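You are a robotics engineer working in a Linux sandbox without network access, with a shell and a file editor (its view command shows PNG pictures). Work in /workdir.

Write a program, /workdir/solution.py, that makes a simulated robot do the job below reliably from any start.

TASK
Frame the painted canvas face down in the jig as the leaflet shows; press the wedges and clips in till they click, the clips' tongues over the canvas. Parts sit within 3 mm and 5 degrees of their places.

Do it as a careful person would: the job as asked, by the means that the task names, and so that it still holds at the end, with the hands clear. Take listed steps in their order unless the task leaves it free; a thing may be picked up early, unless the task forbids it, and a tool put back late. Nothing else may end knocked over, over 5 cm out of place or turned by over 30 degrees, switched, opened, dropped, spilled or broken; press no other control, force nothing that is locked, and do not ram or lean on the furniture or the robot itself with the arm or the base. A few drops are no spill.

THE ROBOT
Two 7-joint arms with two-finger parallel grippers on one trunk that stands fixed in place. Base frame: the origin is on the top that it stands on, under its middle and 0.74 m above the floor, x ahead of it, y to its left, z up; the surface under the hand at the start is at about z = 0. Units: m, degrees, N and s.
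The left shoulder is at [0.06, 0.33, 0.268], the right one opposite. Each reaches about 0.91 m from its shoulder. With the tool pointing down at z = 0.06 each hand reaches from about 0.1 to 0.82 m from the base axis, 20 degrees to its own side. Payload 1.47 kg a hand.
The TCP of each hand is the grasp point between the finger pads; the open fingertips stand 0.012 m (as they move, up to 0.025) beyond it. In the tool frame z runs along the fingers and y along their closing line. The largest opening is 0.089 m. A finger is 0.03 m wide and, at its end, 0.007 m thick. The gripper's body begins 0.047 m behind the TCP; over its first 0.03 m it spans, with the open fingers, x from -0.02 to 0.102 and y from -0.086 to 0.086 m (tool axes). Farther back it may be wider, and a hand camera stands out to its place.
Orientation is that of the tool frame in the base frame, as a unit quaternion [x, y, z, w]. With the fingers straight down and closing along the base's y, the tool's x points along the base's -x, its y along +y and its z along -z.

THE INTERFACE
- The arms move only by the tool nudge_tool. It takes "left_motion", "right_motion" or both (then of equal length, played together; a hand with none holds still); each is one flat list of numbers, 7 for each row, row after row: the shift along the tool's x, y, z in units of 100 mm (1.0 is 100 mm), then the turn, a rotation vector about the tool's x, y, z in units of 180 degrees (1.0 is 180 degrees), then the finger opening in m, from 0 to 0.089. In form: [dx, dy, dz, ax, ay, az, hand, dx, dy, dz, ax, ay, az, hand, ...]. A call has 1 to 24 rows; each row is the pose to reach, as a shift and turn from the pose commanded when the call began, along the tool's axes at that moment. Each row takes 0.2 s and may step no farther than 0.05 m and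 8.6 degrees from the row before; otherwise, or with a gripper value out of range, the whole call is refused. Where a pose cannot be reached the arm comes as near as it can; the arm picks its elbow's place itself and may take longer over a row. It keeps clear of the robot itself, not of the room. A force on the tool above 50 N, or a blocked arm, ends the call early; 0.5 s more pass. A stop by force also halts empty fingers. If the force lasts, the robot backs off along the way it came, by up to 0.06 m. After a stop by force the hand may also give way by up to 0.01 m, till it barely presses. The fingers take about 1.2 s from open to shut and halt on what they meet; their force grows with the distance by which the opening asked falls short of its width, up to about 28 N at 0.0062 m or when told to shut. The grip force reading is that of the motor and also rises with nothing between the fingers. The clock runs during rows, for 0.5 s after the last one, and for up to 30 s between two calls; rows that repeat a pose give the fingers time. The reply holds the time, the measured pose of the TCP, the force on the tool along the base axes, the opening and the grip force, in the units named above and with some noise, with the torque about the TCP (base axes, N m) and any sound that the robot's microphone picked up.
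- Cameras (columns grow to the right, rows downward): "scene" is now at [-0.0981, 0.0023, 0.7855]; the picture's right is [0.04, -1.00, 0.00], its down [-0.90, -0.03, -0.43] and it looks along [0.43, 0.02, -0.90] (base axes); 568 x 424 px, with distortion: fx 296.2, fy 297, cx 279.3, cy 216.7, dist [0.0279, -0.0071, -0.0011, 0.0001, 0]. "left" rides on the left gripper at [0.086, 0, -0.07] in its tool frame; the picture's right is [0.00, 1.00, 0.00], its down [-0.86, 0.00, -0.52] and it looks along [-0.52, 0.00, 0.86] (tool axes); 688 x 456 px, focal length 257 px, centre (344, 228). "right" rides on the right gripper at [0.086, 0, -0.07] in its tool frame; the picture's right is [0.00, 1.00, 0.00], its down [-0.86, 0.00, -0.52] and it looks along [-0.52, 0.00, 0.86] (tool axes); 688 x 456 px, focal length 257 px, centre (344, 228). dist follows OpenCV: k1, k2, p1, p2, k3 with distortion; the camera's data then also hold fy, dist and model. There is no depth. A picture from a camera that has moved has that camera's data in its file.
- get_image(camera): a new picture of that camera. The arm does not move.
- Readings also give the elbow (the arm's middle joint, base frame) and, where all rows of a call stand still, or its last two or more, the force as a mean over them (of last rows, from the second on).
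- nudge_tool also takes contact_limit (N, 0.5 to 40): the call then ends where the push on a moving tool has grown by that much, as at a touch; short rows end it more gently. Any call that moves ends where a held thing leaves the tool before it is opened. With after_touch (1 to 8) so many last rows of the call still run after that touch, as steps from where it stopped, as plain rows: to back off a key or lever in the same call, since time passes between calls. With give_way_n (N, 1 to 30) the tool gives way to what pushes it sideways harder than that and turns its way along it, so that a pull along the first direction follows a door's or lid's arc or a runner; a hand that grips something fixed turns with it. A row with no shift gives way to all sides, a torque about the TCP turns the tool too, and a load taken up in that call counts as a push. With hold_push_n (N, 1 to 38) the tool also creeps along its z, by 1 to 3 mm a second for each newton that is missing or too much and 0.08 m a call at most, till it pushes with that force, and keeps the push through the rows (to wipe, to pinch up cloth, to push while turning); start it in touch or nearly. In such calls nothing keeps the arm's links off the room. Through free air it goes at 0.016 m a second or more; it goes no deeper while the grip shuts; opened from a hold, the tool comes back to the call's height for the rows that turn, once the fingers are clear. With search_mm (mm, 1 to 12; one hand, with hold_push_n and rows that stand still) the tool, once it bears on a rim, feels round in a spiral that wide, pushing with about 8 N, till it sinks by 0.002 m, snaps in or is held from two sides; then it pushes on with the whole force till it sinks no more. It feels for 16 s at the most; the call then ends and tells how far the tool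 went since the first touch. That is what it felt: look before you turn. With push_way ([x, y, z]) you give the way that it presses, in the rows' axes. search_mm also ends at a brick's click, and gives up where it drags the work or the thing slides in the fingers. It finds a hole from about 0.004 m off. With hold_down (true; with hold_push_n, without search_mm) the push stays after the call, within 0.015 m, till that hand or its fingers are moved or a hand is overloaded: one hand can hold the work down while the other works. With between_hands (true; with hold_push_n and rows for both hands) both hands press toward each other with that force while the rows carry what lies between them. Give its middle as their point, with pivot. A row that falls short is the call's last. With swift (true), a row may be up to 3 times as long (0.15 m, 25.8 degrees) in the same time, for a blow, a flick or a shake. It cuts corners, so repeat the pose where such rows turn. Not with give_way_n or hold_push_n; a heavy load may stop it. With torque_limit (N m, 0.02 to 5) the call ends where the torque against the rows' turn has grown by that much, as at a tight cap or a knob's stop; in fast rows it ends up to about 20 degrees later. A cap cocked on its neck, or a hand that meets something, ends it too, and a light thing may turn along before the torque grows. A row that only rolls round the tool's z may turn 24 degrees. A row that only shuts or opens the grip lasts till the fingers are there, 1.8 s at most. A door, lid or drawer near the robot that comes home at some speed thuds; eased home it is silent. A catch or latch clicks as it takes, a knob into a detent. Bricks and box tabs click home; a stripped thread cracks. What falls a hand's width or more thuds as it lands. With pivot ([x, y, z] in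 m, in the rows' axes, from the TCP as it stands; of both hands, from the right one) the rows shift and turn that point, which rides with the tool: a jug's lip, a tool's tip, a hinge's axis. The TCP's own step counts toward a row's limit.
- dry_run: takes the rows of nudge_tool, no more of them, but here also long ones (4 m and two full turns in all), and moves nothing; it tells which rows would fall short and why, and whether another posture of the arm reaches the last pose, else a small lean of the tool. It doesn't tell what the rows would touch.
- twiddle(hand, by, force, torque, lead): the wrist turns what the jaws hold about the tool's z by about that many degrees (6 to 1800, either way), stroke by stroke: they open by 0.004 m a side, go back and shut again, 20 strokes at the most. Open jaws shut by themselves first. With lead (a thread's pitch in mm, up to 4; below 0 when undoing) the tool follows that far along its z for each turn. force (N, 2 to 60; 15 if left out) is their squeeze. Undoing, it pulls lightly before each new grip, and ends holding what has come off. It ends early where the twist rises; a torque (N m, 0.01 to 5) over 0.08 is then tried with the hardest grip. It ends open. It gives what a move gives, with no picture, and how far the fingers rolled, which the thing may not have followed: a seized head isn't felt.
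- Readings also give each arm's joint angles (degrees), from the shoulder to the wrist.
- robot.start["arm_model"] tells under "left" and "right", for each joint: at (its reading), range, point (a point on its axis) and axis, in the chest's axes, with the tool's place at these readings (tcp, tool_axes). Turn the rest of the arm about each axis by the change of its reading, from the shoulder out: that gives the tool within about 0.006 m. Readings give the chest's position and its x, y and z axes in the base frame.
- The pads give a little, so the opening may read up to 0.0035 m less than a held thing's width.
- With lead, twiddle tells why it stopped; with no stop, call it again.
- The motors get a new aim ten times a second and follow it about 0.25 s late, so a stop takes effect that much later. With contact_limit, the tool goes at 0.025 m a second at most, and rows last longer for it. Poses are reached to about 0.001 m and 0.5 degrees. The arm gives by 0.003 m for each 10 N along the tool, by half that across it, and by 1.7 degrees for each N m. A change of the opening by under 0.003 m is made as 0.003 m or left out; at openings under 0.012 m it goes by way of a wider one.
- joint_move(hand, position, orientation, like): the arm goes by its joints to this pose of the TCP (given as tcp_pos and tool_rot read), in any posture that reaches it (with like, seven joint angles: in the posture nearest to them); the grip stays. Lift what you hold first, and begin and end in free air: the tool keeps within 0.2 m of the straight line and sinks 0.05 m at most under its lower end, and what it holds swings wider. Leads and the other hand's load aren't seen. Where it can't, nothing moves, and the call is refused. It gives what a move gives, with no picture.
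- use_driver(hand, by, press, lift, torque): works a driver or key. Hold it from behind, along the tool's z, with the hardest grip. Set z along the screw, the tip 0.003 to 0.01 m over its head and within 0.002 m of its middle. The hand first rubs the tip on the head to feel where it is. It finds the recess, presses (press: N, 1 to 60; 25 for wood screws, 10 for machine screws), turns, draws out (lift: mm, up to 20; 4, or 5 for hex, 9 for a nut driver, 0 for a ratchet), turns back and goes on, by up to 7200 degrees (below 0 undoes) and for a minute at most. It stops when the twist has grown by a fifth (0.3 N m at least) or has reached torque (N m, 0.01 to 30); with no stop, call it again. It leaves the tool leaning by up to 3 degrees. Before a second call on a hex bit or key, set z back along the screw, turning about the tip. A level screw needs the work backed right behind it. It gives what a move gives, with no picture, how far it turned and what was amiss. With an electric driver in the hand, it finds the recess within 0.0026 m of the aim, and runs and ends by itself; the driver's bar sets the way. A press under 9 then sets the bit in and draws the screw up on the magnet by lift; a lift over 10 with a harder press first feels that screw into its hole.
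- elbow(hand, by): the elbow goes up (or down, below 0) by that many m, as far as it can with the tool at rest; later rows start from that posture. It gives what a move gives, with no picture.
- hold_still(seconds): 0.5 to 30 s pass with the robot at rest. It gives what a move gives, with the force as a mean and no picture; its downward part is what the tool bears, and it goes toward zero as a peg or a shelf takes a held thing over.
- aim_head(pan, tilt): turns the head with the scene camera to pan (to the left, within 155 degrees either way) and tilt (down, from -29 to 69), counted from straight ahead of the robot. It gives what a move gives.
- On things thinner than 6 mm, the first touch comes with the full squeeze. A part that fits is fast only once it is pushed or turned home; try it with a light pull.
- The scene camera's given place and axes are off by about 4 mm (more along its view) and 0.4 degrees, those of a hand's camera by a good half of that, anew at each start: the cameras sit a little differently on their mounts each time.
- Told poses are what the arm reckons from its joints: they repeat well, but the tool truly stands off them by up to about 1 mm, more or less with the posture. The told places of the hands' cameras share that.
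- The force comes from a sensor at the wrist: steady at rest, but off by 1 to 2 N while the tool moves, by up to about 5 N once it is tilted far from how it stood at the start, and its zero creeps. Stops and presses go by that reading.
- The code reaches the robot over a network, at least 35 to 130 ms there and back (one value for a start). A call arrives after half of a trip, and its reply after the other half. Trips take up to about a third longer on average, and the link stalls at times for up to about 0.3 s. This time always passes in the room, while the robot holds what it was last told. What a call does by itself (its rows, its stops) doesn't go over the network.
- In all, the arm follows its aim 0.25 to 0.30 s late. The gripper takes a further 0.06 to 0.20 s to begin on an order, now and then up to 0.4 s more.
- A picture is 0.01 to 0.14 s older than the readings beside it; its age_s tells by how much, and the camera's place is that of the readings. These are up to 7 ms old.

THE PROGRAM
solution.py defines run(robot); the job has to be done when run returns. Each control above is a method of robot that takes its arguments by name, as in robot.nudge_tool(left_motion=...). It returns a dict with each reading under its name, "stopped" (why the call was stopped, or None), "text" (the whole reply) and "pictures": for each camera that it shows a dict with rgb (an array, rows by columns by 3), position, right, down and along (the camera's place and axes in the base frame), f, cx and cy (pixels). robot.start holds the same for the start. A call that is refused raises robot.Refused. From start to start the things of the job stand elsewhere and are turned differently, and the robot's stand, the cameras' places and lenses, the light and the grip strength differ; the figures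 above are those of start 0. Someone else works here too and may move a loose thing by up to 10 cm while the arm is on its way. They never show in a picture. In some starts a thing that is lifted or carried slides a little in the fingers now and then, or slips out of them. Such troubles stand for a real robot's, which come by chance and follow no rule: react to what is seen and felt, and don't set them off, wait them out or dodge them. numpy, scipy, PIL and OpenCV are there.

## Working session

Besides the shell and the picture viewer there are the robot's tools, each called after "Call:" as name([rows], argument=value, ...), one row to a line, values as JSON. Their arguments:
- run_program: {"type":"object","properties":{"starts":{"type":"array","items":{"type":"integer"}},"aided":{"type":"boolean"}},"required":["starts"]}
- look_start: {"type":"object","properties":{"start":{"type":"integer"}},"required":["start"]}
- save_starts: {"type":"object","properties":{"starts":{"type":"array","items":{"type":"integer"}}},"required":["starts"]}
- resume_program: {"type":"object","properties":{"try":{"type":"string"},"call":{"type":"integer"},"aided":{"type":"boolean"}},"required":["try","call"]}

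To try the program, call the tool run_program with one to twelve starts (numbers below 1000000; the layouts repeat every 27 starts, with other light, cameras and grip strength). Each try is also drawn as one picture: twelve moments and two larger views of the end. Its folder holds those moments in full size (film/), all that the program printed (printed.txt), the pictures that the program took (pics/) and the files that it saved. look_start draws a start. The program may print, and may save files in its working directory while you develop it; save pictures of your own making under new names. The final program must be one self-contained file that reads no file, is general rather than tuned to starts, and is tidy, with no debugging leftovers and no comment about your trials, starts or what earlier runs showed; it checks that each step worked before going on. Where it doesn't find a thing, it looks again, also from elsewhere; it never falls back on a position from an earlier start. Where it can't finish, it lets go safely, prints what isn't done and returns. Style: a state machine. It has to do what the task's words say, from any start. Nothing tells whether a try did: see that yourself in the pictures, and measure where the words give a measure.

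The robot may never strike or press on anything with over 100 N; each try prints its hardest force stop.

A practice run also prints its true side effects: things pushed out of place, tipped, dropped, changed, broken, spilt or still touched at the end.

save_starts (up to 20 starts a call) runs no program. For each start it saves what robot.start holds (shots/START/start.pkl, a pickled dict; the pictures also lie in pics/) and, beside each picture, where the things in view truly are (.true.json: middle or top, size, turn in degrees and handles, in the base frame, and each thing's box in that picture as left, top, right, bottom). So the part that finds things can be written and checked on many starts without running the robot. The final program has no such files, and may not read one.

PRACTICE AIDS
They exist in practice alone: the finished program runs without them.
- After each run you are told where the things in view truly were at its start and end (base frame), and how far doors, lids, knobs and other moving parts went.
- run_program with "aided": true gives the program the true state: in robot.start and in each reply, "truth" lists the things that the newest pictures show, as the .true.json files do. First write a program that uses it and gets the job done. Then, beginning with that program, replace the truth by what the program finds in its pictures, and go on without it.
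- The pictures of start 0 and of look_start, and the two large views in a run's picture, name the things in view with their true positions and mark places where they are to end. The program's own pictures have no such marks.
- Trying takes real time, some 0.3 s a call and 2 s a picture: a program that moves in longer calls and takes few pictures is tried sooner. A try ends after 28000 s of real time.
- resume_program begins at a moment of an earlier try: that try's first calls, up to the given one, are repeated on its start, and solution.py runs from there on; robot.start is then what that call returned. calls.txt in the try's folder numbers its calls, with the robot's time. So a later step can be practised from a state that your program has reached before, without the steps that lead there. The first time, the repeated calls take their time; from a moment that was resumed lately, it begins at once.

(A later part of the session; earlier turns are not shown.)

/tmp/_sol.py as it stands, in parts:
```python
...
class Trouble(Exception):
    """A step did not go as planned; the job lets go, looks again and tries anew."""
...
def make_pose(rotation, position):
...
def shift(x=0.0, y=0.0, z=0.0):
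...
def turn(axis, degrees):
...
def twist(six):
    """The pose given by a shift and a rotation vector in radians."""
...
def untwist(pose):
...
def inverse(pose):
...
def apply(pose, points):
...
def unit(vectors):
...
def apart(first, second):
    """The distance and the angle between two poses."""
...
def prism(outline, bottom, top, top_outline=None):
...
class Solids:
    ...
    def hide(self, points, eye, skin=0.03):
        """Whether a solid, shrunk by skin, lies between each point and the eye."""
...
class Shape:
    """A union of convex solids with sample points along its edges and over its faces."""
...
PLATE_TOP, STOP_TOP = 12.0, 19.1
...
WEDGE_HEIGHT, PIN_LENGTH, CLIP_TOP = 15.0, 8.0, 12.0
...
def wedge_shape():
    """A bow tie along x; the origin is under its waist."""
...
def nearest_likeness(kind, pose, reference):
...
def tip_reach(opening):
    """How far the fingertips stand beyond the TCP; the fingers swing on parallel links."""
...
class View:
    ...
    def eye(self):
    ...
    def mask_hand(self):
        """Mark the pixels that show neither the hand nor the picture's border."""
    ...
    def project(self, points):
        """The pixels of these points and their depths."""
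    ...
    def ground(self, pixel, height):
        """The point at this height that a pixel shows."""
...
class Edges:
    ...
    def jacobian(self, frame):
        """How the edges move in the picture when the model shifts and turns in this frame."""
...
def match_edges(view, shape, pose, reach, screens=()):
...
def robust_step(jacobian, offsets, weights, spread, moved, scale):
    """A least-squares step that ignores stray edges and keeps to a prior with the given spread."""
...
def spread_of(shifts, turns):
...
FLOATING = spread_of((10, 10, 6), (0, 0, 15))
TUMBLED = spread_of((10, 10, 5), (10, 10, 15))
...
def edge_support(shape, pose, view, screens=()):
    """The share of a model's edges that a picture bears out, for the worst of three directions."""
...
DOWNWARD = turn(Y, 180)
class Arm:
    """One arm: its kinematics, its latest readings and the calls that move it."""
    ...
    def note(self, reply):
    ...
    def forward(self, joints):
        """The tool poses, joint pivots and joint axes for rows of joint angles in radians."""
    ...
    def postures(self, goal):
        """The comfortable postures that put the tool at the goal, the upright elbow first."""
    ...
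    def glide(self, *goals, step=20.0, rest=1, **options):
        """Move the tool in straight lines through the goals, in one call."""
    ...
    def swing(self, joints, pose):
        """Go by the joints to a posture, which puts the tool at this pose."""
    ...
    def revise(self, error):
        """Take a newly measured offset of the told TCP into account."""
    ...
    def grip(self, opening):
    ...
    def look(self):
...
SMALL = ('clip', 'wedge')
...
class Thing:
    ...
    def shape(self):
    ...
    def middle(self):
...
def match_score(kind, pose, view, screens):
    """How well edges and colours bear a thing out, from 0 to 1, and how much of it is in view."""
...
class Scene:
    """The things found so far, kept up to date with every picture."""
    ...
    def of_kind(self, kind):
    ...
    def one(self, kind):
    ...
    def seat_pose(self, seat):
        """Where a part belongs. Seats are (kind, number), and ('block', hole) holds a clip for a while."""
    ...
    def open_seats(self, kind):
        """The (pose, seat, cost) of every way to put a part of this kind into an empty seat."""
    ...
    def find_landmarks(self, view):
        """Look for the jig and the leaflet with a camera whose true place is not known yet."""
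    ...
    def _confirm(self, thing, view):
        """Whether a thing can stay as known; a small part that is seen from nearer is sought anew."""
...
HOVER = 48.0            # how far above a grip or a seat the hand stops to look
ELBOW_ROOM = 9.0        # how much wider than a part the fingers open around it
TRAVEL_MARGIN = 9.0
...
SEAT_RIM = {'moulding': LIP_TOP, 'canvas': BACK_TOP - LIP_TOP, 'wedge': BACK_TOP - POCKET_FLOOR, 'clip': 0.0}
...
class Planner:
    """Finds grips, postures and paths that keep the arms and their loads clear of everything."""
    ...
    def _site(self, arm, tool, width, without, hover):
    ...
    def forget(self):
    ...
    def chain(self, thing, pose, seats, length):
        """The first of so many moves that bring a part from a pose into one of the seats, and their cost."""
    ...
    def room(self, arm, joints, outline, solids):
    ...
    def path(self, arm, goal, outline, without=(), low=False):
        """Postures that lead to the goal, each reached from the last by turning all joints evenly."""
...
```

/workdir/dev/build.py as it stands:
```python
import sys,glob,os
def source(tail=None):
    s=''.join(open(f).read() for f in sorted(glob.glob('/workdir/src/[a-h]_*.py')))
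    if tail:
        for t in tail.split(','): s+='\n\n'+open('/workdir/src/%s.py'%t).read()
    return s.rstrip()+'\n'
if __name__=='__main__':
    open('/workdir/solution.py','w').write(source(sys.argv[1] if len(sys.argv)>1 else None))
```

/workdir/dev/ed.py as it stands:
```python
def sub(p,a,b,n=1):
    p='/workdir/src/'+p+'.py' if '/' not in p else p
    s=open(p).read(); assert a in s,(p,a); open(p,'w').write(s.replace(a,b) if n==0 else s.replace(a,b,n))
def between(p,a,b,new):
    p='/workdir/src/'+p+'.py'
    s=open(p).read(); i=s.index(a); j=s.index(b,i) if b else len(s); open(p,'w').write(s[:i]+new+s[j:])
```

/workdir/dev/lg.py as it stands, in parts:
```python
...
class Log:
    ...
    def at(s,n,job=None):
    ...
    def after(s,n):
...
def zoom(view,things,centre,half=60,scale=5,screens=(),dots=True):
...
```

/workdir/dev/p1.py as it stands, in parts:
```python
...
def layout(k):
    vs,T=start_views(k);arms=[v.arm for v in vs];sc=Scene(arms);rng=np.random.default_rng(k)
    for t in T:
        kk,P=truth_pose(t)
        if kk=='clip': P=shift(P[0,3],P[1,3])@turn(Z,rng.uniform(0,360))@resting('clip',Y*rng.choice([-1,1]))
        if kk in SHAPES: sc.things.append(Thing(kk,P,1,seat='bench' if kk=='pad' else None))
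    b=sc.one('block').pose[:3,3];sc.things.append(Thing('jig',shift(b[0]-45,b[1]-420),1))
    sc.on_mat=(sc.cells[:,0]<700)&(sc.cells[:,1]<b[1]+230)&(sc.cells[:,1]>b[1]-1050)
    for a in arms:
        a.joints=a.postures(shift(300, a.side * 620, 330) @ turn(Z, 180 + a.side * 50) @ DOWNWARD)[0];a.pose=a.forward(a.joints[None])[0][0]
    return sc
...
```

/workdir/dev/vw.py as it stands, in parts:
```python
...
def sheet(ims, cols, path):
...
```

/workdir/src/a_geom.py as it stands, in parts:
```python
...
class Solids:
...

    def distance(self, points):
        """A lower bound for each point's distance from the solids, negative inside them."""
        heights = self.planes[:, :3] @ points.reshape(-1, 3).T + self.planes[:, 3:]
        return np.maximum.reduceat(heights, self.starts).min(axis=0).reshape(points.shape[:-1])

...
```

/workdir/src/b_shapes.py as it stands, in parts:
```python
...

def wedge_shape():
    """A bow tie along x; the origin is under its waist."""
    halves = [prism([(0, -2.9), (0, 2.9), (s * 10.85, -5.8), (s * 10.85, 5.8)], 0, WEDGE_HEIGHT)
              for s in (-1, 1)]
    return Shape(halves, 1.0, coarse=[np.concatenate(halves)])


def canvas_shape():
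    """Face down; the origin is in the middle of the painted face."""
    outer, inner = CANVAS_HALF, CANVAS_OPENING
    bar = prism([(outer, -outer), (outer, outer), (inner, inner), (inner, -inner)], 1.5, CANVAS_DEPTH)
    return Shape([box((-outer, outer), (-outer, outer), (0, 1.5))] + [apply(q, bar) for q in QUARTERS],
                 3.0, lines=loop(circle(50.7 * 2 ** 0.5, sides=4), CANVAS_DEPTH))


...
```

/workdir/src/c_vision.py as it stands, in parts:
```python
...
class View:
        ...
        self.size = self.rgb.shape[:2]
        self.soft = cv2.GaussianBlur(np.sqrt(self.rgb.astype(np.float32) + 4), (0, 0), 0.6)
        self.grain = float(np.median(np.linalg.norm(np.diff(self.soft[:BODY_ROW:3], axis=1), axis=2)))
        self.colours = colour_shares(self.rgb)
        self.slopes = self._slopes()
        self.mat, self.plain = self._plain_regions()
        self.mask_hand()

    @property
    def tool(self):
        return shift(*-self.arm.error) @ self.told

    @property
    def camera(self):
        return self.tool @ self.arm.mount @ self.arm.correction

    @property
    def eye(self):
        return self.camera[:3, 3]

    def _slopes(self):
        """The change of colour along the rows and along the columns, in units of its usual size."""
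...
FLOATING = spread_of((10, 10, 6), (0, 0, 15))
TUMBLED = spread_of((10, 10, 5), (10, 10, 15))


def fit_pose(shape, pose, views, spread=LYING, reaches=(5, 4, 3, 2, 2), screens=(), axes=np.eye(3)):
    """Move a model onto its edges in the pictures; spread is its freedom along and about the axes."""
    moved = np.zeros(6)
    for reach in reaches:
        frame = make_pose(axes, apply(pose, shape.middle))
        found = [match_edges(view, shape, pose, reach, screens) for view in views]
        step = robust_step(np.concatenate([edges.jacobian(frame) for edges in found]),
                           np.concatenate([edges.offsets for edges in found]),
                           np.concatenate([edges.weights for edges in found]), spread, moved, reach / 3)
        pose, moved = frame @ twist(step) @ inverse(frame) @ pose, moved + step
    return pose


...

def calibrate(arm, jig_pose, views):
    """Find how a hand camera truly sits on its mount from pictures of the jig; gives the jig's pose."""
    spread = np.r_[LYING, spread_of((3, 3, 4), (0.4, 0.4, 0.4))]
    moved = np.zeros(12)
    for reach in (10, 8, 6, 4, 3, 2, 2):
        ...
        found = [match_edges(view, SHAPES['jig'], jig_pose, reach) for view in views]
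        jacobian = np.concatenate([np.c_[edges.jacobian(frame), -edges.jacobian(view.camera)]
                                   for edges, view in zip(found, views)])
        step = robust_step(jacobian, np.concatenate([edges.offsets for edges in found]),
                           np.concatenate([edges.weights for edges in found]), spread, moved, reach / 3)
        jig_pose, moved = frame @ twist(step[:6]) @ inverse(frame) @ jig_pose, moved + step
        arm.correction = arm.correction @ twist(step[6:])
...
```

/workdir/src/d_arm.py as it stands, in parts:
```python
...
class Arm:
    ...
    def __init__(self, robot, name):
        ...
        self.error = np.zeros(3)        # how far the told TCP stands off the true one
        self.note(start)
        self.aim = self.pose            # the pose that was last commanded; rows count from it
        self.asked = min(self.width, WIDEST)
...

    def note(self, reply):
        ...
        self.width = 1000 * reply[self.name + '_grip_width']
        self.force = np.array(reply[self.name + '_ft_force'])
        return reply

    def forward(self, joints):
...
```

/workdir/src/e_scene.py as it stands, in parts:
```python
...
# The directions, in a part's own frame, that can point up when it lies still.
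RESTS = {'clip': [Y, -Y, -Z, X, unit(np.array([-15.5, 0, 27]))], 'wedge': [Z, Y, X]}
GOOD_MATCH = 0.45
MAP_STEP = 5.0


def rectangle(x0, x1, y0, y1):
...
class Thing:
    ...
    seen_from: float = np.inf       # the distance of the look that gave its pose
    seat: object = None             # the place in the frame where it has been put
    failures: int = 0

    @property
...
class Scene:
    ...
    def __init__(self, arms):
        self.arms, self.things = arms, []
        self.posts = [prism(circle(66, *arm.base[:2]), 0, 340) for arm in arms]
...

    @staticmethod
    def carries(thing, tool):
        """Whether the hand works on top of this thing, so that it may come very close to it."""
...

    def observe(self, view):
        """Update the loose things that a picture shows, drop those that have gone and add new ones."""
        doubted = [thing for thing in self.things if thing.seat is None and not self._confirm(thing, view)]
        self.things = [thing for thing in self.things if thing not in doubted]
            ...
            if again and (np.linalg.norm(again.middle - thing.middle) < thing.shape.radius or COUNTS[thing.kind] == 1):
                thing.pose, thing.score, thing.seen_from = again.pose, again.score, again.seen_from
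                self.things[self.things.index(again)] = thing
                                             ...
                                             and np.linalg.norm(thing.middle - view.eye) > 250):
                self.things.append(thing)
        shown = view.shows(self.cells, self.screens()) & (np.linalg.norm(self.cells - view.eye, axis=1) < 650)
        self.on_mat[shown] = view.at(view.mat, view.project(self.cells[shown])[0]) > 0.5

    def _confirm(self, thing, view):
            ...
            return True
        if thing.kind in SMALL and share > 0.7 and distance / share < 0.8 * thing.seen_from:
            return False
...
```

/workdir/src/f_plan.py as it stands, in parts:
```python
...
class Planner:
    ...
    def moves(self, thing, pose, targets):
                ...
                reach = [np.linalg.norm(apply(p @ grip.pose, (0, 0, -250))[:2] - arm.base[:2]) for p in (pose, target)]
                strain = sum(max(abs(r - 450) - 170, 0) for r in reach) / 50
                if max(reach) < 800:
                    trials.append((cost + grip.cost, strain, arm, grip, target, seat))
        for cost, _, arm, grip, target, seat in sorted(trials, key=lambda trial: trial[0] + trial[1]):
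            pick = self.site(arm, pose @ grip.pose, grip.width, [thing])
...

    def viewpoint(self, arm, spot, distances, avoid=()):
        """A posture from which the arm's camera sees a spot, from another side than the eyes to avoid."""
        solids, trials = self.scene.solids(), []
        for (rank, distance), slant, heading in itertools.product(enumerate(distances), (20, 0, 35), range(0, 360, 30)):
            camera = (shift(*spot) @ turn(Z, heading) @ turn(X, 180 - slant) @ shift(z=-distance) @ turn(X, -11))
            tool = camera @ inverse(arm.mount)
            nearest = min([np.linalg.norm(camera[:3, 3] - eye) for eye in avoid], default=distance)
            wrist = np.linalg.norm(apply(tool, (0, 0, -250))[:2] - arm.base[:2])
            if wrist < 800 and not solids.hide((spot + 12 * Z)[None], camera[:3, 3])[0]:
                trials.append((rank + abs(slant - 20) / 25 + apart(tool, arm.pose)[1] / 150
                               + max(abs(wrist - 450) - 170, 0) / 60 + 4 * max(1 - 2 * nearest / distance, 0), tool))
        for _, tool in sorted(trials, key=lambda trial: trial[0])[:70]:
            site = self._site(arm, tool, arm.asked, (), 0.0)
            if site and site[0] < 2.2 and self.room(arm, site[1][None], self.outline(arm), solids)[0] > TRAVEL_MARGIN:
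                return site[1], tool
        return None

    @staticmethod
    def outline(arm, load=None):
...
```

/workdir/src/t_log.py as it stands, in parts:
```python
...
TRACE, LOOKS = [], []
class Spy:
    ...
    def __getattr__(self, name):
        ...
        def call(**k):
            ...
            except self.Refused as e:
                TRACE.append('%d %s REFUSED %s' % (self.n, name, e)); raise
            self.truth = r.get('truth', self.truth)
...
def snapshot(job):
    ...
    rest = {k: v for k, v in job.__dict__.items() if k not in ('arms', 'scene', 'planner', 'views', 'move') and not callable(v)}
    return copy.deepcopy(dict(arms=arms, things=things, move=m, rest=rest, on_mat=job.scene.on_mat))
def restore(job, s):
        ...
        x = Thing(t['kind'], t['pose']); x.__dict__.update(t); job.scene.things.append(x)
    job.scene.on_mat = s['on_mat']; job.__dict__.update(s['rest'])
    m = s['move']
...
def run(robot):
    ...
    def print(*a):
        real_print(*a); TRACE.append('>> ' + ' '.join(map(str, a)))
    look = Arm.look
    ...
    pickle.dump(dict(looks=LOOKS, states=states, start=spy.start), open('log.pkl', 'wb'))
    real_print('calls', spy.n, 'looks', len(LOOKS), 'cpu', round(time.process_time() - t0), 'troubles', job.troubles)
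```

```bash
cd /workdir/dev; cp -r ../src ../src_v1; cat > e1.py <<'EOF'
from ed import *
between('b_shapes','def wedge_shape','def canvas_shape','''def wedge_shape():
    """A bow tie along x with a bevelled foot; the origin is under its waist."""
    outline = np.array([(0, -2.9), (0, 2.9), (10.85, -5.8), (10.85, 5.8)])
    foot = np.array([(0, -1.9), (0, 1.9), (9.8, -4.5), (9.8, 4.5)])
    half = np.r_[prism(outline, 2.7, WEDGE_HEIGHT), np.c_[foot, np.zeros(4)]]
    halves = [half, half * (-1, 1, 1)]
    return Shape(halves, 1.0, coarse=[np.concatenate(halves)])


''')
sub('e_scene',"'wedge': [Z, Y, X]}","'wedge': [Z, -Z, Y, X]}")
sub('c_vision','''def fit_pose(''','''def edge_step(found, jacobians, spread, moved, reach):
    return robust_step(np.concatenate(jacobians), np.concatenate([edges.offsets for edges in found]),
                       np.concatenate([edges.weights for edges in found]), spread, moved, reach / 3)


def fit_pose(''')
sub('c_vision','''        step = robust_step(np.concatenate([edges.jacobian(frame) for edges in found]),
                           np.concatenate([edges.offsets for edges in found]),
                           np.concatenate([edges.weights for edges in found]), spread, moved, reach / 3)
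''','''        step = edge_step(found, [edges.jacobian(frame) for edges in found], spread, moved, reach)
''')
sub('c_vision','''        jacobian = np.concatenate([np.c_[edges.jacobian(frame), -edges.jacobian(view.camera)]
                                   for edges, view in zip(found, views)])
        step = robust_step(jacobian, np.concatenate([edges.offsets for edges in found]),
                           np.concatenate([edges.weights for edges in found]), spread, moved, reach / 3)
''','''        jacobians = [np.c_[edges.jacobian(frame), -edges.jacobian(view.camera)] for edges, view in zip(found, views)]
        step = edge_step(found, jacobians, spread, moved, reach)
''')
sub('c_vision','''def calibrate(arm''','''def fit_held(shape, held, view):
    """The pose of a part in the tool frame; it may have slid or turned between the pads."""
    tool = view.tool
    best = fit_pose(shape, tool @ held, [view], STEADY, axes=tool[:3, :3])
    support = edge_support(shape, best, view) + (0.06 if shape.radius < 50 else 0.0)
    slides = [(0, 0, 0)] if support > 0.8 else itertools.product((0, -5, 5), (0, 5), (0, -12, 12))
    for across, along, pitch in slides:
        pivot = tool @ shift(across, 0, along + 18) @ turn(Y, pitch * min(1, 30 / shape.radius)) @ shift(z=-18)
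        pose = fit_pose(shape, pivot @ held, [view], SLID, (8, 6, 4, 3, 2, 2), axes=tool[:3, :3])
        if edge_support(shape, pose, view) > support:
            best, support = pose, edge_support(shape, pose, view)
    return inverse(tool) @ best, support


def calibrate(arm''')
sub('c_vision','''TUMBLED = spread_of((10, 10, 5), (10, 10, 15))
''','''TUMBLED = spread_of((10, 10, 5), (10, 10, 15))
SETTLED = spread_of((0.5, 0.5, 0), (0, 0, 0.4))
STEADY = spread_of((1, 0.1, 0.1), (0.1, 0.1, 0.1))
SLID = spread_of((4, 0.2, 1.5), (0.5, 8, 0.5))
''')
sub('e_scene','''    failures: int = 0
''','''    clicked: bool = False
    failures: int = 0
''')
sub('e_scene','''    seat: object = None             # the place in the frame where it has been put''','''    seat: tuple = None              # where it has been put: see Scene.seat_pose, IN_HAND and FIXED''')
sub('e_scene','''MAP_STEP = 5.0
''','''MAP_STEP = 5.0
IN_HAND, FIXED = ('hand', 0), ('bench', 0)
''')
sub('e_scene','''    def distance(self, points):
        return self.shape.coarse''','''    @property
    def loose(self):
        return self.seat is None or self.seat[0] == 'block'

    def distance(self, points):
        return self.shape.coarse''')
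sub('e_scene',"seat='bench'","seat=FIXED")
sub('e_scene',"self.arms, self.things = arms, []","self.arms, self.things, self.lost = arms, [], []")
sub('e_scene','''    def observe(self, view):''','''    def locate(self, view):
        """Correct the arm's told position against the jig and the frame, then the mouldings in it."""
        framed = [thing for thing in self.things if thing.seat and thing.seat[0] in ('moulding', 'canvas')]
        moved = np.zeros(6)
        for reach in (6, 4, 3, 2):
            found = [match_edges(view, thing.shape, thing.pose, reach, self.screens(thing))
                     for thing in framed + [self.one('jig')]]
            step = edge_step(found, [edges.jacobian(np.eye(4)) for edges in found],
                             spread_of((0.5, 0.5, 0.3), (0, 0, 0)), moved, reach)
            moved += step
            view.arm.revise(step[:3])
        for thing in framed:
            thing.pose = fit_pose(thing.shape, thing.pose, [view], SETTLED, (4, 3, 2, 2), self.screens(thing))

    def observe(self, view):''')
sub('e_scene',"if thing.seat is None and not self._confirm(thing, view)]","if thing.loose and not self._confirm(thing, view)]")
sub('e_scene',"thing.pose, thing.score, thing.seen_from = again.pose, again.score, again.seen_from","thing.pose, thing.score, thing.seen_from, thing.seat = again.pose, again.score, again.seen_from, None")
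sub('e_scene','''                self.things.append(thing)
        shown =''','''                self.things.append(thing)
            else:
                self.lost.append(thing)
        shown =''')
sub('e_scene',"if thing.kind in SMALL and share > 0.7 and","if thing.kind in SMALL and not thing.seat and share > 0.7 and")
sub('d_arm','''        self.force = np.array(reply[self.name + '_ft_force'])
''','''        self.force = np.array(reply[self.name + '_ft_force'])
        self.clicks += 'snap' in reply.get('heard', '') or 'click' in reply.get('heard', '')
''')
sub('d_arm',"        self.note(start)\n","        self.clicks = 0\n        self.note(start)\n")
between('f_plan','    def viewpoint(','    @staticmethod\n    def outline','''    def viewpoint(self, arm, spot, distances, avoid=()):
        """A posture from which the arm's camera sees a spot, from other directions than those to avoid."""
        solids, trials = self.scene.solids(), []
        for (rank, distance), slant, heading in itertools.product(enumerate(distances), (20, 0, 35), range(0, 360, 30)):
            camera = (shift(*spot) @ turn(Z, heading) @ turn(X, 180 - slant) @ shift(z=-distance) @ turn(X, -11))
            tool = camera @ inverse(arm.mount)
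            nearest = min([np.linalg.norm(unit(camera[:3, 3] - spot) - other) for other in avoid], default=1)
            wrist = np.linalg.norm(apply(tool, (0, 0, -250))[:2] - arm.base[:2])
            if wrist < 800 and not solids.hide((spot + 25 * Z)[None], camera[:3, 3])[0]:
                trials.append((rank + abs(slant - 20) / 25 + apart(tool, arm.pose)[1] / 150
                               + max(abs(wrist - 450) - 170, 0) / 60 + 4 * max(1 - 2 * nearest, 0), tool))
        for _, tool in sorted(trials, key=lambda trial: trial[0])[:70]:
            site = self._site(arm, tool, arm.asked, (), 0.0)
            if site and site[0] < 2.2 and self.room(arm, site[1][None], self.outline(arm), solids)[0] > TRAVEL_MARGIN:
                return site[1], tool
        return None

''')
sub('f_plan','''                strain = sum(max(abs(r - 450) - 170, 0) for r in reach) / 50
                if max(reach) < 800:
                    trials.append((cost + grip.cost, strain, arm, grip, target, seat))''','''                strain = sum(max(abs(r - 450) - 170, 0) for r in reach) / 50
                low_camera = sum(max(-(p @ grip.pose)[2, 0], 0) for p in (pose, target))
                if max(reach) < 800:
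                    trials.append((cost + grip.cost + 2 * low_camera, strain, arm, grip, target, seat))''')
EOF
python3 e1.py
cat > ../src/g_job.py <<'EOF'


# ------------------------------------------------------------------ the job

STEPS = ('moulding', 'wedge', 'canvas', 'clip')
SURVEY_HEIGHT = 420.0
TOUCH, CLICK_PUSHES = 3.0, (24.0, 36.0)                                     # N
SEAT_PUSH = {'moulding': 6.0, 'wedge': 8.0, 'canvas': 3.0, 'clip': 5.0}     # N
# How far above its seat a part is when it stands on the seat's rim, and when it has surely gone in.
ON_RIM = {'moulding': STOP_TOP - PLATE_TOP, 'wedge': SEAT_RIM['wedge'], 'canvas': SEAT_RIM['canvas'], 'clip': PIN_LENGTH}
GONE_IN = {'moulding': 2.0, 'wedge': 5.5, 'canvas': 2.5, 'clip': 4.6}
# How far off its seat a part may be, in mm and degrees.
TOLERANCE = {'moulding': (1.8, 1.2), 'wedge': (2.5, 4.5), 'canvas': (2.0, 2.0), 'clip': (2.0, 3.5)}
# Where a part is tried around the place at which its seat was seen, along and across the camera's view.
TRIES = [(0, 0), (0, 0), (1.2, 0), (-1.2, 0), (0, 1.2), (0, -1.2), (2.4, 0), (-2.4, 0),
         (1.4, 1.4), (-1.4, -1.4), (-1.4, 1.4), (1.4, -1.4)]
MOST_TROUBLES, MOST_SWEEPS = 40, 3


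class Job:
    """The state machine: each state is a method that returns the next one."""

    def __init__(self, robot):
        self.arms = [Arm(robot, name) for name in ('right', 'left')]
        self.scene = Scene(self.arms)
        self.planner = Planner(self.scene)
        self.views = []         # the pictures taken before the cameras were calibrated
        self.move = None        # the pick and place under way
        self.origin = None      # the pose and the seat from which its part was taken
        self.held = None        # the pose of the part in the tool frame, while it is held
        self.site = None        # the arm's name and the tool pose that it is working toward
        self.spots = []         # the places that are still to be searched
        self.tries = self.troubles = self.sweeps = 0

    def run(self, state):
        while state:
            try:
                state = state()
            except Trouble as trouble:
                print('Trouble:', trouble)
                self.troubles += 1
                state = None

    # -------------------------------------------------------------- motions that the states share

    def go(self, arm, joints, pose=None):
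        """Take an arm to a posture by a clear path, once the other arm is out of the way."""
        for other in self.arms:
            if other is not arm and np.abs(other.joints - other.home).max() > 0.3:
                self.travel(other, other.home)
        self.travel(arm, joints, pose)

    def travel(self, arm, joints, pose=None):
        loaded = self.held is not None and arm is self.move.arm
        outline = self.planner.outline(arm, (self.move.thing.shape, self.held) if loaded else None)
        route = self.planner.path(arm, joints, outline, [self.move.thing] if loaded else [], loaded)
        poses = list(arm.forward(route)[0])
        for posture, goal in zip(route, poses if pose is None else poses[:-1] + [pose]):
            reply = arm.swing(posture, goal)
            self.check_hold()
            if reply['stopped']:
                raise Trouble(f'the {arm.name} arm was stopped: {reply["stopped"]}')

    def go_above(self, arms, tools, width, without=(), hover=HOVER):
        """Go above the handiest of some tool poses; gives the arm and that pose."""
        for arm in arms:
            sites = [(self.planner.site(arm, tool, width, without, hover), tool) for tool in tools]
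            sites = [(site[0] + np.abs(site[1] - arm.joints).max(), site[1], tool) for site, tool in sites if site]
            if sites:
                _, joints, tool = min(sites, key=lambda site: site[0])
                self.site = (arm.name, tool)
                arm.grip(width)
                self.go(arm, joints, shift(z=hover) @ tool)
                return arm, tool
        raise Trouble('no arm gets there')

    def look_at(self, arms, spot, distances, avoid=()):
        """A picture of a spot by the first of these arms that can take one, or None."""
        for arm in arms:
            viewpoint = self.planner.viewpoint(arm, spot, distances, avoid)
            if viewpoint:
                self.site = (arm.name, viewpoint[1])
                self.go(arm, *viewpoint)
                return arm.look()
        return None

    def arms_near(self, spot):
        return sorted(self.arms, key=lambda arm: np.linalg.norm(arm.pose[:3, 3] - spot))

    def check_hold(self):
        if self.held is not None:
            arm, thing = self.move.arm, self.move.thing
            thing.pose = arm.pose @ self.held
            if abs(arm.width - self.move.grip.width) > 4:
                self.held = self.site = None
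                raise Trouble(f'the {thing.kind} is not in the fingers')

    def lower(self, arm, tool, force=TOUCH, step=1.0):
        """Go to a pose but stop at a touch; gives how far above that pose the tool ends."""
        arm.glide(tool, step=step, contact_limit=force)
        self.check_hold()
        return arm.pose[2, 3] - tool[2, 3]

    def rise(self, arm, height):
        arm.glide(shift(z=height) @ arm.aim)
        self.check_hold()

    # -------------------------------------------------------------- getting to know the bench

    def survey(self):
        """Look over the whole bench from above with each hand."""
        for arm in self.arms:
            if arm.pose[2, 3] < 330:
                self.rise(arm, 335 - arm.pose[2, 3])
            arm.grip(0)
        for arm in self.arms:
            for y in (-60, 190, 440):
                camera = shift(330, arm.side * y, SURVEY_HEIGHT) @ turn(Z, -90 * arm.side) @ make_pose(np.c_[Y, X, -Z], 0)
                tool = camera @ inverse(arm.mount)
                for joints in arm.postures(tool)[:1]:
                    self.go(arm, joints, tool)
                    self.views.append(arm.look())
                    self.scene.find_landmarks(self.views[-1])
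        return self.calibrate

    def calibrate(self):
        """Measure each arm's height on the jig's plate and its camera's place against the jig."""
        jig, leaflet = self.scene.one('jig'), self.scene.one('leaflet')
        jig.pose, jig.seat = shift(z=-jig.pose[2, 3]) @ jig.pose, FIXED
        for arm in self.arms[::-1]:
            self.touch_plate(arm, jig)
            directions = []
            for distance, offset in ((250, 70 * Y), (180, -60 * X), (230, -70 * Y), (170, 30 * X)):
                view = self.look_at([arm], jig.middle + offset, (distance,), directions)
                if view:
                    self.views.append(view)
                    directions.append(unit(view.eye - jig.middle - offset))
            pose = calibrate(arm, jig.pose, [view for view in self.views if view.arm is arm])
            if arm is self.arms[-1]:
                jig.pose = pose
            arm.revise(pose[:3, 3] - jig.pose[:3, 3])
            arm.slack = 4
        leaflet.pose[2, 3], leaflet.seen_from = 0, np.inf
        self.scene.things = [jig, leaflet]
        for view in self.views:
            view.mask_hand()
            self.scene.observe(view)
        self.views = []
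        return self.choose

    def touch_plate(self, arm, jig):
        spot = shift(*jig.middle[:2], PLATE_TOP + tip_reach(0))
        tools = [spot @ turn(Z, heading) @ shift(along, 0, 1) @ DOWNWARD for heading in range(0, 360, 45) for along in (0, 40)]
        tool = self.go_above([arm], tools, 0, (), 20.0)[1]
        self.lower(arm, shift(z=4) @ tool, step=4.0)
        self.lower(arm, shift(z=-5) @ tool, 2.5)
        height = arm.pose[2, 3] - spot[2, 3]
        if arm.reply['stopped'] and abs(height) < 3:
            arm.revise(height * Z)
        self.rise(arm, 40)

    def search(self):
        """Look at one more spot of the bench: first where parts were lost, then everywhere."""
        return None

    # -------------------------------------------------------------- one pick and place

    def choose(self):
        """Plan the next move of the first step that is not done."""
        self.move = self.site = None
        self.planner.forget()
        kind = next((kind for kind in STEPS if self.scene.open_seats(kind)), None)
        if kind is None:
            return self.inspect
        seats = self.scene.open_seats(kind)
        loose = sorted((thing for thing in self.scene.of_kind(kind) if thing.loose),
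                       key=lambda thing: (thing.failures, -thing.score))
        for length, thing in itertools.product(range(1, 5), loose):
            self.move = self.planner.chain(thing, thing.pose, seats, length)
            if self.move:
                return self.approach
        return self.search

    def approach(self):
        """Go above the part with open fingers and look at it closely."""
        move = self.move
        arm, thing, planned = move.arm, move.thing, move.thing.pose
        self.site = (arm.name, planned @ move.grip.pose)
        arm.grip(move.grip.width + ELBOW_ROOM)
        self.go(arm, move.pick, shift(z=HOVER) @ planned @ move.grip.pose)
        self.scene.observe(arm.look())
        if thing not in self.scene.things:
            return self.choose
        thing.pose = nearest_likeness(thing.kind, thing.pose, planned)
        distance, angle = apart(thing.pose, planned)
        self.planner.forget()
        if distance > 10 or angle > 15 or not self.planner.site(arm, thing.pose @ move.grip.pose, move.grip.width, [thing]):
            return self.choose
        return self.grasp

    def grasp(self):
        """Come down around the part and shut the fingers, which square it up between them."""
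        move = self.move
        arm, thing, tool = move.arm, move.thing, move.thing.pose @ move.grip.pose
        arm.glide(shift(z=HOVER - 15) @ tool)
        if self.lower(arm, tool, step=3.0) > 2.5:
            raise Trouble(f'the fingers met something above the {thing.kind}')
        if arm.reply['stopped']:
            self.rise(arm, 1.0)
        arm.grip(0)
        off = untwist(inverse(arm.pose) @ tool) * (1, 0, 1, 0, 1, 0)
        self.held, self.origin = twist(off) @ inverse(move.grip.pose), (thing.pose, thing.seat)
        thing.seat = IN_HAND
        self.check_hold()
        return self.carry

    def carry(self):
        move, self.tries = self.move, 0
        self.site = (move.arm.name, shift(z=move.grip.short) @ move.target @ move.grip.pose)
        self.rise(move.arm, 30)
        self.go(move.arm, move.place, shift(z=HOVER) @ self.site[1])
        return self.sight

    def sight(self):
        """Look at the part in the fingers and at the place where it is to go."""
        move = self.move
        arm, thing = move.arm, move.thing
        view = arm.look()
        before = self.held
        self.held, support = fit_held(thing.shape, self.held, view)
        print('held', thing.kind, d6(before, self.held), round(support, 2), 'err', arm.error)
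        thing.pose = view.tool @ self.held
        if move.seat and move.seat[0] != 'block':
            self.scene.locate(view)
            move.target = nearest_likeness(thing.kind, self.scene.seat_pose(move.seat), move.target)
        else:
            self.scene.observe(view)
            if move.seat:
                move.target = make_pose(move.target[:3, :3], self.scene.seat_pose(move.seat)[:3, 3])
        if not move.seat:
            return self.set_down
        return self.feel if thing.kind in SMALL else self.insert

    def feel(self):
        """Touch the rim of the seat with the part, to learn how far it stands out of the fingers."""
        move = self.move
        arm, thing = move.arm, move.thing
        tool = move.target @ shift(0, 7, ON_RIM[thing.kind]) @ inverse(self.held)
        arm.glide(shift(z=12) @ tool)
        early = self.lower(arm, shift(z=-6) @ tool, 2.0) - 6
        print('feel', round(early, 1), arm.force)
        if not arm.reply['stopped'] or early > 10:
            raise Trouble(f'the rim of the seat for the {thing.kind} is not where it was seen')
        ray = unit(thing.middle - (arm.pose @ arm.mount)[:3, 3])
        self.held = inverse(arm.pose) @ shift(*ray[:2] * early / max(-ray[2], 0.5), -early) @ arm.pose @ self.held
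        self.rise(arm, 6)
        return self.insert

    def insert(self):
        """Lower the part into its seat; where it stays on the rim, lift it and try close by."""
        move = self.move
        arm, kind = move.arm, move.thing.kind
        tool = move.target @ inverse(self.held)
        along, across = TRIES[self.tries]
        tool = shift(*along * np.cross(tool[:3, 1], Z) + across * tool[:3, 1]) @ tool
        if kind == 'moulding':
            outward = shift(*-4 * move.target[:3, 1])
            arm.swing(arm.joints, shift(z=28) @ outward @ tool)
            self.lower(arm, shift(z=ON_RIM[kind] + 1.4) @ outward @ tool, step=3.0)
            self.lower(arm, shift(z=ON_RIM[kind] + 1.4) @ tool, 10)
        else:
            arm.swing(arm.joints, shift(z=ON_RIM[kind] + 7) @ tool)
        gap = self.lower(arm, shift(z=move.grip.short - 1) @ tool, SEAT_PUSH[kind]) + move.grip.short - 1
        print('gap', kind, move.seat, self.tries, round(gap, 1), round(move.grip.short, 1), arm.force)
        if gap < GONE_IN[kind]:
            return self.release
        self.rise(arm, ON_RIM[kind] + 20 - gap)
        self.tries += 1
        if self.tries == len(TRIES):
            raise Trouble(f'the {kind} does not go into its seat')
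        return self.sight if self.tries % 4 == 1 else self.insert

    def set_down(self):
        """Put the part down on the mat."""
        move = self.move
        tool = move.target @ inverse(self.held)
        move.arm.glide(shift(z=25) @ tool)
        self.lower(move.arm, shift(z=-3) @ tool, step=2.0)
        return self.release

    def release(self):
        move = self.move
        arm, thing = move.arm, move.thing
        self.held, thing.pose, thing.seat, thing.seen_from = None, move.target, move.seat, np.inf
        arm.grip(move.grip.width + ELBOW_ROOM)
        self.rise(arm, HOVER)
        return self.check

    def check(self):
        """See whether the part has stayed where it was put."""
        move = self.move
        thing, view = move.thing, move.arm.look()
        if thing.loose:
            self.scene.observe(view)
            print('put', thing in self.scene.things, d6(move.target, thing.pose), thing.score)
            return self.choose
        self.scene.locate(view)
        screens = self.scene.screens(thing)
        pose = fit_pose(thing.shape, thing.pose, [view], TUMBLED if thing.kind not in SMALL else FLOATING, screens=screens)
        seat = nearest_likeness(thing.kind, self.scene.seat_pose(thing.seat), pose)
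        print('check', thing.kind, d6(seat, pose), np.array(match_score(thing.kind, pose, view, screens)))
        return self.press if thing.kind in SMALL and not thing.clicked else self.choose

    def press(self):
        """Press a wedge or a clip home with the shut fingertips."""
        thing = self.move.thing
        top = thing.pose @ shift(z=WEDGE_HEIGHT if thing.kind == 'wedge' else CLIP_TOP)
        tools = [top @ turn(Z, heading) @ DOWNWARD @ shift(z=-tip_reach(0) - 1) for heading in range(0, 360, 30)]
        arm, tool = self.go_above(self.arms_near(thing.middle), tools, 0, [thing], 14.0)
        print('touch', round(self.lower(arm, shift(z=-4) @ tool, 2.0) - 3, 1))
        clicks = arm.clicks
        for force in CLICK_PUSHES:
            arm.glide(arm.aim, rest=8, hold_push_n=force)
            print(force, round(arm.pose[2, 3] - tool[2, 3] + 1, 1), arm.force, arm.clicks - clicks)
            if arm.clicks > clicks:
                break
        thing.clicked = True
        self.rise(arm, HOVER + 15)
        self.move.arm = arm
        arm.grip(40)
        return self.check

    def inspect(self):
        return self.leave

    def leave(self):
        for arm in self.arms:
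            self.travel(arm, arm.home)
        return None
EOF
sed -i 's/^STATES = .*/STATES = "survey calibrate choose search approach grasp carry sight feel set_down insert release press check inspect leave recover put_back give_up nudge let_go clear drag".split()\ndef d6(a,b): return untwist(inverse(a)@b)*[1,1,1,57.3,57.3,57.3]/' ../src/t_log.py
python3 - <<'EOF'
from ed import *
sub('t_log',"        real_print(*a); TRACE.append(","        TRACE.append(")
sub('t_log',"""    real_print('calls',""","""    real_print('\\n'.join(l[3:160] for l in TRACE if l.startswith('>> ') and ('Trouble' in l or 'Traceback' in l or 'done' in l))[-900:])
    real_print('calls',""")
sub('t_log',"things=things, move=m, rest=rest, on_mat=job.scene.on_mat","things=things, move=m, rest=rest, on_mat=job.scene.on_mat, lost=[dict(t.__dict__) for t in job.scene.lost], banned=job.planner.banned")
sub('t_log',"    job.scene.on_mat = s['on_mat'];","    job.scene.lost = [Thing(**t) for t in s.get('lost', [])]; job.planner.banned = s.get('banned', [])\n    job.scene.on_mat = s['on_mat'];")
sub('/workdir/dev/p1.py',"seat='bench'","seat=FIXED")
EOF
python3 build.py t_log; python3 p1.py 1 | cut -c1-150
```

```text
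== 1 [ 305.   -100.      9.55] []
moul [212.  88.   8.] n 1 l ('moulding', 0) w 30.0 lean [0, 0] short 0.0 cost 0.3 q3 [0. 0.] hops 2 1 t 0.4 0.2
moul [409. 188.   8.] n 1 l ('moulding', 2) w 30.0 lean [0, 0] short 0.0 cost 0.1 q3 [0. 0.] hops 1 1 t 0.3 0.1
moul [ 276. -286.    8.] n 1 l ('moulding', 1) w 30.0 lean [0, 0] short 0.0 cost 0.6 q3 [30.  0.] hops 2 1 t 0.4 0.2
moul [ 346. -353.    8.] n 1 r ('moulding', 3) w 30.0 lean [0, 0] short 0.0 cost 0.7 q3 [0. 0.] hops 1 1 t 1.0 0.2
wedg [192. 263.   8.] n 1 l ('wedge', 1) w 21.7 lean [35, 35] short 4.6 cost 8.4 q3 [-90.   0.] hops 1 3 t 0.8 0.4
wedg [378. 133.   7.] n 1 r ('wedge', 2) w 11.6 lean [0, 0] short 2.2 cost 1.0 q3 [0. 0.] hops 2 1 t 0.2 0.2
wedg [385.  60.   7.] n 1 l ('wedge', 3) w 11.6 lean [0, 0] short 2.2 cost 0.9 q3 [0. 0.] hops 2 1 t 0.2 0.1
wedg [514. 249.   8.] n 1 l ('wedge', 0) w 11.6 lean [0, 0] short 2.2 cost 1.0 q3 [0. 0.] hops 1 1 t 0.2 0.2
canv [ 240. -494.   12.] n 1 r ('canvas', 0) w 33.5 lean [0, 0] short 0.0 cost 0.3 q3 [0. 0.] hops 1 1 t 0.3 0.2
clip [336. 426.   8.] n 2 l ('block', 0) w 36.0 lean [13, 77] short 0.0 cost 5.0 q3 [ 0. 30.] hops 1 2 t 2.5 0.5
clip [278. 311.  16.] n 1 r ('clip', 2) w 16.0 lean [15, 15] short 0.0 cost 0.9 q3 [0. 0.] hops 2 1 t 0.1 0.2
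clip [347. 252.   8.] n 2 l ('block', 0) w 36.0 lean [13, 77] short 0.0 cost 5.5 q3 [  0. -30.] hops 1 2 t 1.8 0.2
clip [264. 315.  16.] n 1 r ('clip', 1) w 16.0 lean [0, 0] short 0.0 cost 1.4 q3 [30.  0.] hops 2 1 t 0.2 0.3
clip [562. 207.   8.] n 2 l ('block', 0) w 36.0 lean [13, 77] short 0.0 cost 5.3 q3 [  0. -30.] hops 1 2 t 1.3 0.1
clip [281. 325.  16.] n 1 l ('clip', 3) w 16.0 lean [15, 15] short 0.0 cost 1.4 q3 [0. 0.] hops 1 1 t 0.2 0.2
clip [268. 259.   8.] n 2 r ('block', 0) w 36.0 lean [13, 77] short 0.0 cost 5.4 q3 [30.  0.] hops 2 2 t 1.7 0.2
clip [281. 325.  16.] n 1 l ('clip', 0) w 16.0 lean [15, 15] short 0.0 cost 1.6 q3 [0. 0.] hops 1 1 t 0.4 0.2
total 16
```

Call:
run_program(starts=[1], aided=true)

```text
start 1: the program ran to its end; ended at 459 s after 258 calls; force stops 0; side effects: fr wedge is still touched; picture: runs/014_start1/film.png
truly, at the start (base frame, m): frame molding middle [0.212, 0.088, 0.009], turned 0.0 degrees; frame molding middle [0.409, 0.188, 0.009], turned 179.0 degrees; frame molding middle [0.276, -0.286, 0.009], turned 3.0 degrees; frame molding middle [0.346, -0.353, 0.009], turned 0.0 degrees; painted canvas middle [0.24, -0.494, 0.013], turned -83.0 degrees; corner wedge middle [0.192, 0.263, 0.008], turned 98.0 degrees; canvas clip middle [0.336, 0.426, 0.008], turned 147.0 degrees; corner wedge middle [0.378, 0.133, 0.008], turned -77.0 degrees; canvas clip middle [0.347, 0.252, 0.008], turned 7.0 degrees; corner wedge middle [0.385, 0.06, 0.008], turned -54.0 degrees; canvas clip middle [0.562, 0.207, 0.008], turned 125.0 degrees; corner wedge middle [0.514, 0.249, 0.008], turned 14.0 degrees; canvas clip middle [0.268, 0.259, 0.008], turned 9.0 degrees; clip block middle [0.35, 0.32,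 0.007], turned -90.0 degrees; framing leaflet middle [0.618, -0.095, 0.133], turned -90.0 degrees
truly, at the end (base frame, m): frame molding middle [0.306, -0.188, 0.021], turned 0.0 degrees; frame molding middle [0.305, -0.011, 0.021], turned -180.0 degrees; frame molding middle [0.217, -0.1, 0.021], turned -90.0 degrees; frame molding middle [0.394, -0.1, 0.021], turned 90.0 degrees; painted canvas middle [0.24, -0.494, 0.013], turned -83.0 degrees; corner wedge middle [0.215, -0.012, 0.057], turned 1.0 degrees; canvas clip middle [0.336, 0.426, 0.008], turned 147.0 degrees; corner wedge middle [0.217, -0.189, 0.027], turned -90.0 degrees; canvas clip middle [0.347, 0.252, 0.008], turned 7.0 degrees; corner wedge middle [0.394, -0.011, 0.027], turned -90.0 degrees; canvas clip middle [0.562, 0.207, 0.008], turned 125.0 degrees; corner wedge middle [0.395, -0.189, 0.027], turned 0.0 degrees; canvas clip middle [0.268, 0.259, 0.008], turned 9.0 degrees; felt pad middle [0.24, -0.494, 0.002], turned -83.0 degrees; clip block middle [0.35, 0.32, 0.007], turned -90.0 degrees; framing leaflet middle [0.618, -0.095, 0.133], turned -90.0 degrees
Trouble: the wedge does not go into its seat
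calls 258 looks 43 cpu 30 troubles 1
```

```bash
cd /workdir; grep -E '^>>|== approach' runs/014*/trace.txt | cut -c1-140
```

```text
== approach @47 cpu13 moulding [212.  88.   9.]->('moulding', 0) left w30 cost0.3
>> held moulding [-0.04 -0.21 -0.55 -0.63  0.01  0.03] 0.78 err [0.   0.   1.34]
>> gap moulding ('moulding', 0) 0 -0.3 0.0 [ 0.4 -0.3  0.9]
>> check moulding [ 0.06 -0.2   0.4  -0.88  0.22 -0.02] [0.77 1.  ]
== approach @65 cpu15 moulding [411. 186.   9.]->('moulding', 2) left w30 cost0.1
>> held moulding [ 0.01 -0.28 -0.97 -0.83  0.15  0.11] 0.72 err [-0.22 -0.2   2.03]
>> gap moulding ('moulding', 2) 0 -0.3 0.0 [0.3 0.2 1.1]
>> check moulding [-0.32 -0.28  1.05 -1.75  0.45  0.18] [0.78 1.  ]
== approach @81 cpu17 moulding [ 346. -354.    9.]->('moulding', 1) right w30 cost0.3
>> held moulding [-0.54 -0.32  0.06 -0.41 -0.33  0.02] 0.7 err [-0.63  1.11  0.34]
>> gap moulding ('moulding', 1) 0 0.4 0.0 [-0.2  0.1  2.3]
>> check moulding [ 0.62 -0.13  0.11 -0.53 -0.62  0.  ] [0.74 1.  ]
== approach @99 cpu19 moulding [ 276. -286.    8.]->('moulding', 3) left w30 cost0.8
>> held moulding [-1.24 -0.07  0.83 -0.44 -0.2   0.05] 0.6 err [-0.13  0.05  0.77]
>> gap moulding ('moulding', 3) 0 -0.6 0.0 [-0.4  0.8  0.8]
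>> check moulding [-0.47 -0.13  0.18 -1.3  -0.38 -0.02] [0.72 1.  ]
== approach @117 cpu21 wedge [515. 249.   8.]->('wedge', 0) left w12 cost0.9
>> held wedge [ 1.01  0.04 -1.81 -0.03 -1.07 -0.01] 0.84 err [-0.36 -0.73  1.77]
>> feel -1.0 [-0.5  0.3  0.4]
>> gap wedge ('wedge', 0) 0 0.6 2.0 [-0.3 -0.1  0.4]
>> check wedge [ 1.58 -0.45 -0.71 -0.    0.   -1.32] [0.89 0.76]
>> touch 1.1
>> 24.0 -0.3 [-7.  10.9 24.1] 1
>> check wedge [-0.32 -0.11  0.29  0.    0.   -1.28] [0.89 0.77]
== approach @142 cpu23 wedge [387.  62.   7.]->('wedge', 1) right w12 cost0.8
>> held wedge [ 0.03  0.02 -0.01 -0.    0.01 -0.  ] 0.93 err [0.12 0.68 0.24]
>> feel 0.5 [0.2 0.2 0.1]
>> gap wedge ('wedge', 1) 0 1.4 2.0 [ 0.2  0.4 -0.3]
>> check wedge [ 0.71  0.11  0.25  0.   -0.    0.75] [0.86 0.77]
>> touch 1.7
>> 24.0 0.3 [-6.2 -4.9 21.8] 1
>> check wedge [ 0.72  0.12 -1.38  0.   -0.    0.29] [0.88 0.73]
== approach @169 cpu25 wedge [378. 132.   7.]->('wedge', 3) left w12 cost0.9
>> held wedge [ 1.31 -0.03 -1.95  0.03 -1.14 -0.  ] 0.87 err [ 0.57 -0.4   1.52]
>> feel -1.4 [-0.2  0.   0.5]
>> gap wedge ('wedge', 3) 0 1.2 2.0 [-0.4 -0.2 -0.5]
>> check wedge [ 1.99 -0.7  -1.51  0.    0.   -0.95] [0.83 0.73]
>> touch 1.6
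>> 24.0 -0.1 [-3.5  9.7 24.4] 1
>> check wedge [ 1.8  -0.79 -2.53  0.    0.   -2.45] [0.86 0.69]
== approach @195 cpu28 wedge [194. 262.   7.]->('wedge', 2) left w22 cost8.9
>> held wedge [  0.15  -6.54  -0.36 -24.48   0.01   0.06] 0.68 err [ 0.09 -0.11  1.14]
>> feel -0.4 [ 0.7 -3.4  1.7]
>> gap wedge ('wedge', 2) 0 8.7 4.6 [ 0.7 -2.8  2.2]
>> held wedge [  0.24  -5.18   2.14 -18.79  -0.04   0.1 ] 0.59 err [0.11 0.52 1.27]
>> feel -0.0 [ 0.6 -4.3  1. ]
>> gap wedge ('wedge', 2) 1 9.4 4.6 [ 0.6 -4.3  1.6]
>> gap wedge ('wedge', 2) 2 9.4 4.6 [ 0.8 -4.3  1.6]
>> gap wedge ('wedge', 2) 3 9.5 4.6 [ 0.8 -4.   1.7]
>> gap wedge ('wedge', 2) 4 9.5 4.6 [ 0.7 -4.4  1.6]
>> held wedge [-0.03 -0.    0.03  0.01  0.01 -0.01] 0.74 err [0.16 0.66 1.18]
>> feel -0.2 [ 1.  -4.3  1.2]
>> gap wedge ('wedge', 2) 5 9.6 4.6 [ 0.7 -4.3  1.7]
>> gap wedge ('wedge', 2) 6 9.2 4.6 [ 1.2 -4.3  1.4]
>> gap wedge ('wedge', 2) 7 9.5 4.6 [ 1.2 -3.9  1.7]
>> gap wedge ('wedge', 2) 8 9.5 4.6 [ 0.9 -3.9  1.4]
>> held wedge [-0.07  8.6   1.62 31.01 -0.04 -0.17] 0.5 err [0.45 0.43 1.28]
>> feel 0.5 [ 0.4 -2.4  1.9]
>> gap wedge ('wedge', 2) 9 9.8 4.6 [ 0.3 -1.8  2.6]
>> gap wedge ('wedge', 2) 10 9.0 4.6 [ 0.3 -2.3  2.2]
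>> gap wedge ('wedge', 2) 11 9.8 4.6 [ 0.5 -2.3  2.5]
>> Trouble: the wedge does not go into its seat
```

```bash
cd /workdir/dev; grep -n -E 'look|== sight' ../runs/014*/trace.txt | tail -22 | cut -d: -f2 | tr '\n' ' '; cat > t8.py <<'EOF'
from lg import *
L=Log(sys.argv[1]);ims=[]
for n in map(int,sys.argv[2:]):
    j,v=L.at(n);k=L.after(n);t=k.move.thing if k.move else j.move.thing
    for a,b in zip(j.arms,k.arms): a.error=b.error
    things=[x for x in k.scene.things if x is t or x.seat and x.kind in('moulding','block','wedge','clip','canvas') or x.kind=='block']
    big=t.shape.radius>50
    c=t.middle+(v.ground(v.project(t.middle)[0]-(0,15),t.middle[2])-t.middle)
    h,s=(228,1.05) if big else (70,3.4)
    ims+=[zoom(v,things,c,h,s,dots=False)[:476,:476],zoom(v,things,c,h,s,k.scene.screens(*[x for x in k.scene.things if x is not t]))[:476,:476]]
sheet(ims,4,'/workdir/pics/m1.png')
EOF

```

```text
127 look left 135 look left 142 look left 148 look right == sight @153 cpu24 154 look right 162 look right 169 look right 174 look left == sight @179 cpu26 180 look left 188 look left 195 look left 199 look left == sight @206 cpu28 207 look left == sight @213 cpu29 214 look left == sight @229 cpu29 230 look left == sight @245 cpu29 246 look left 
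```

```bash
cd /workdir/dev; python3 t8.py 014 199 207 214 180
```

```text
(no output)
```

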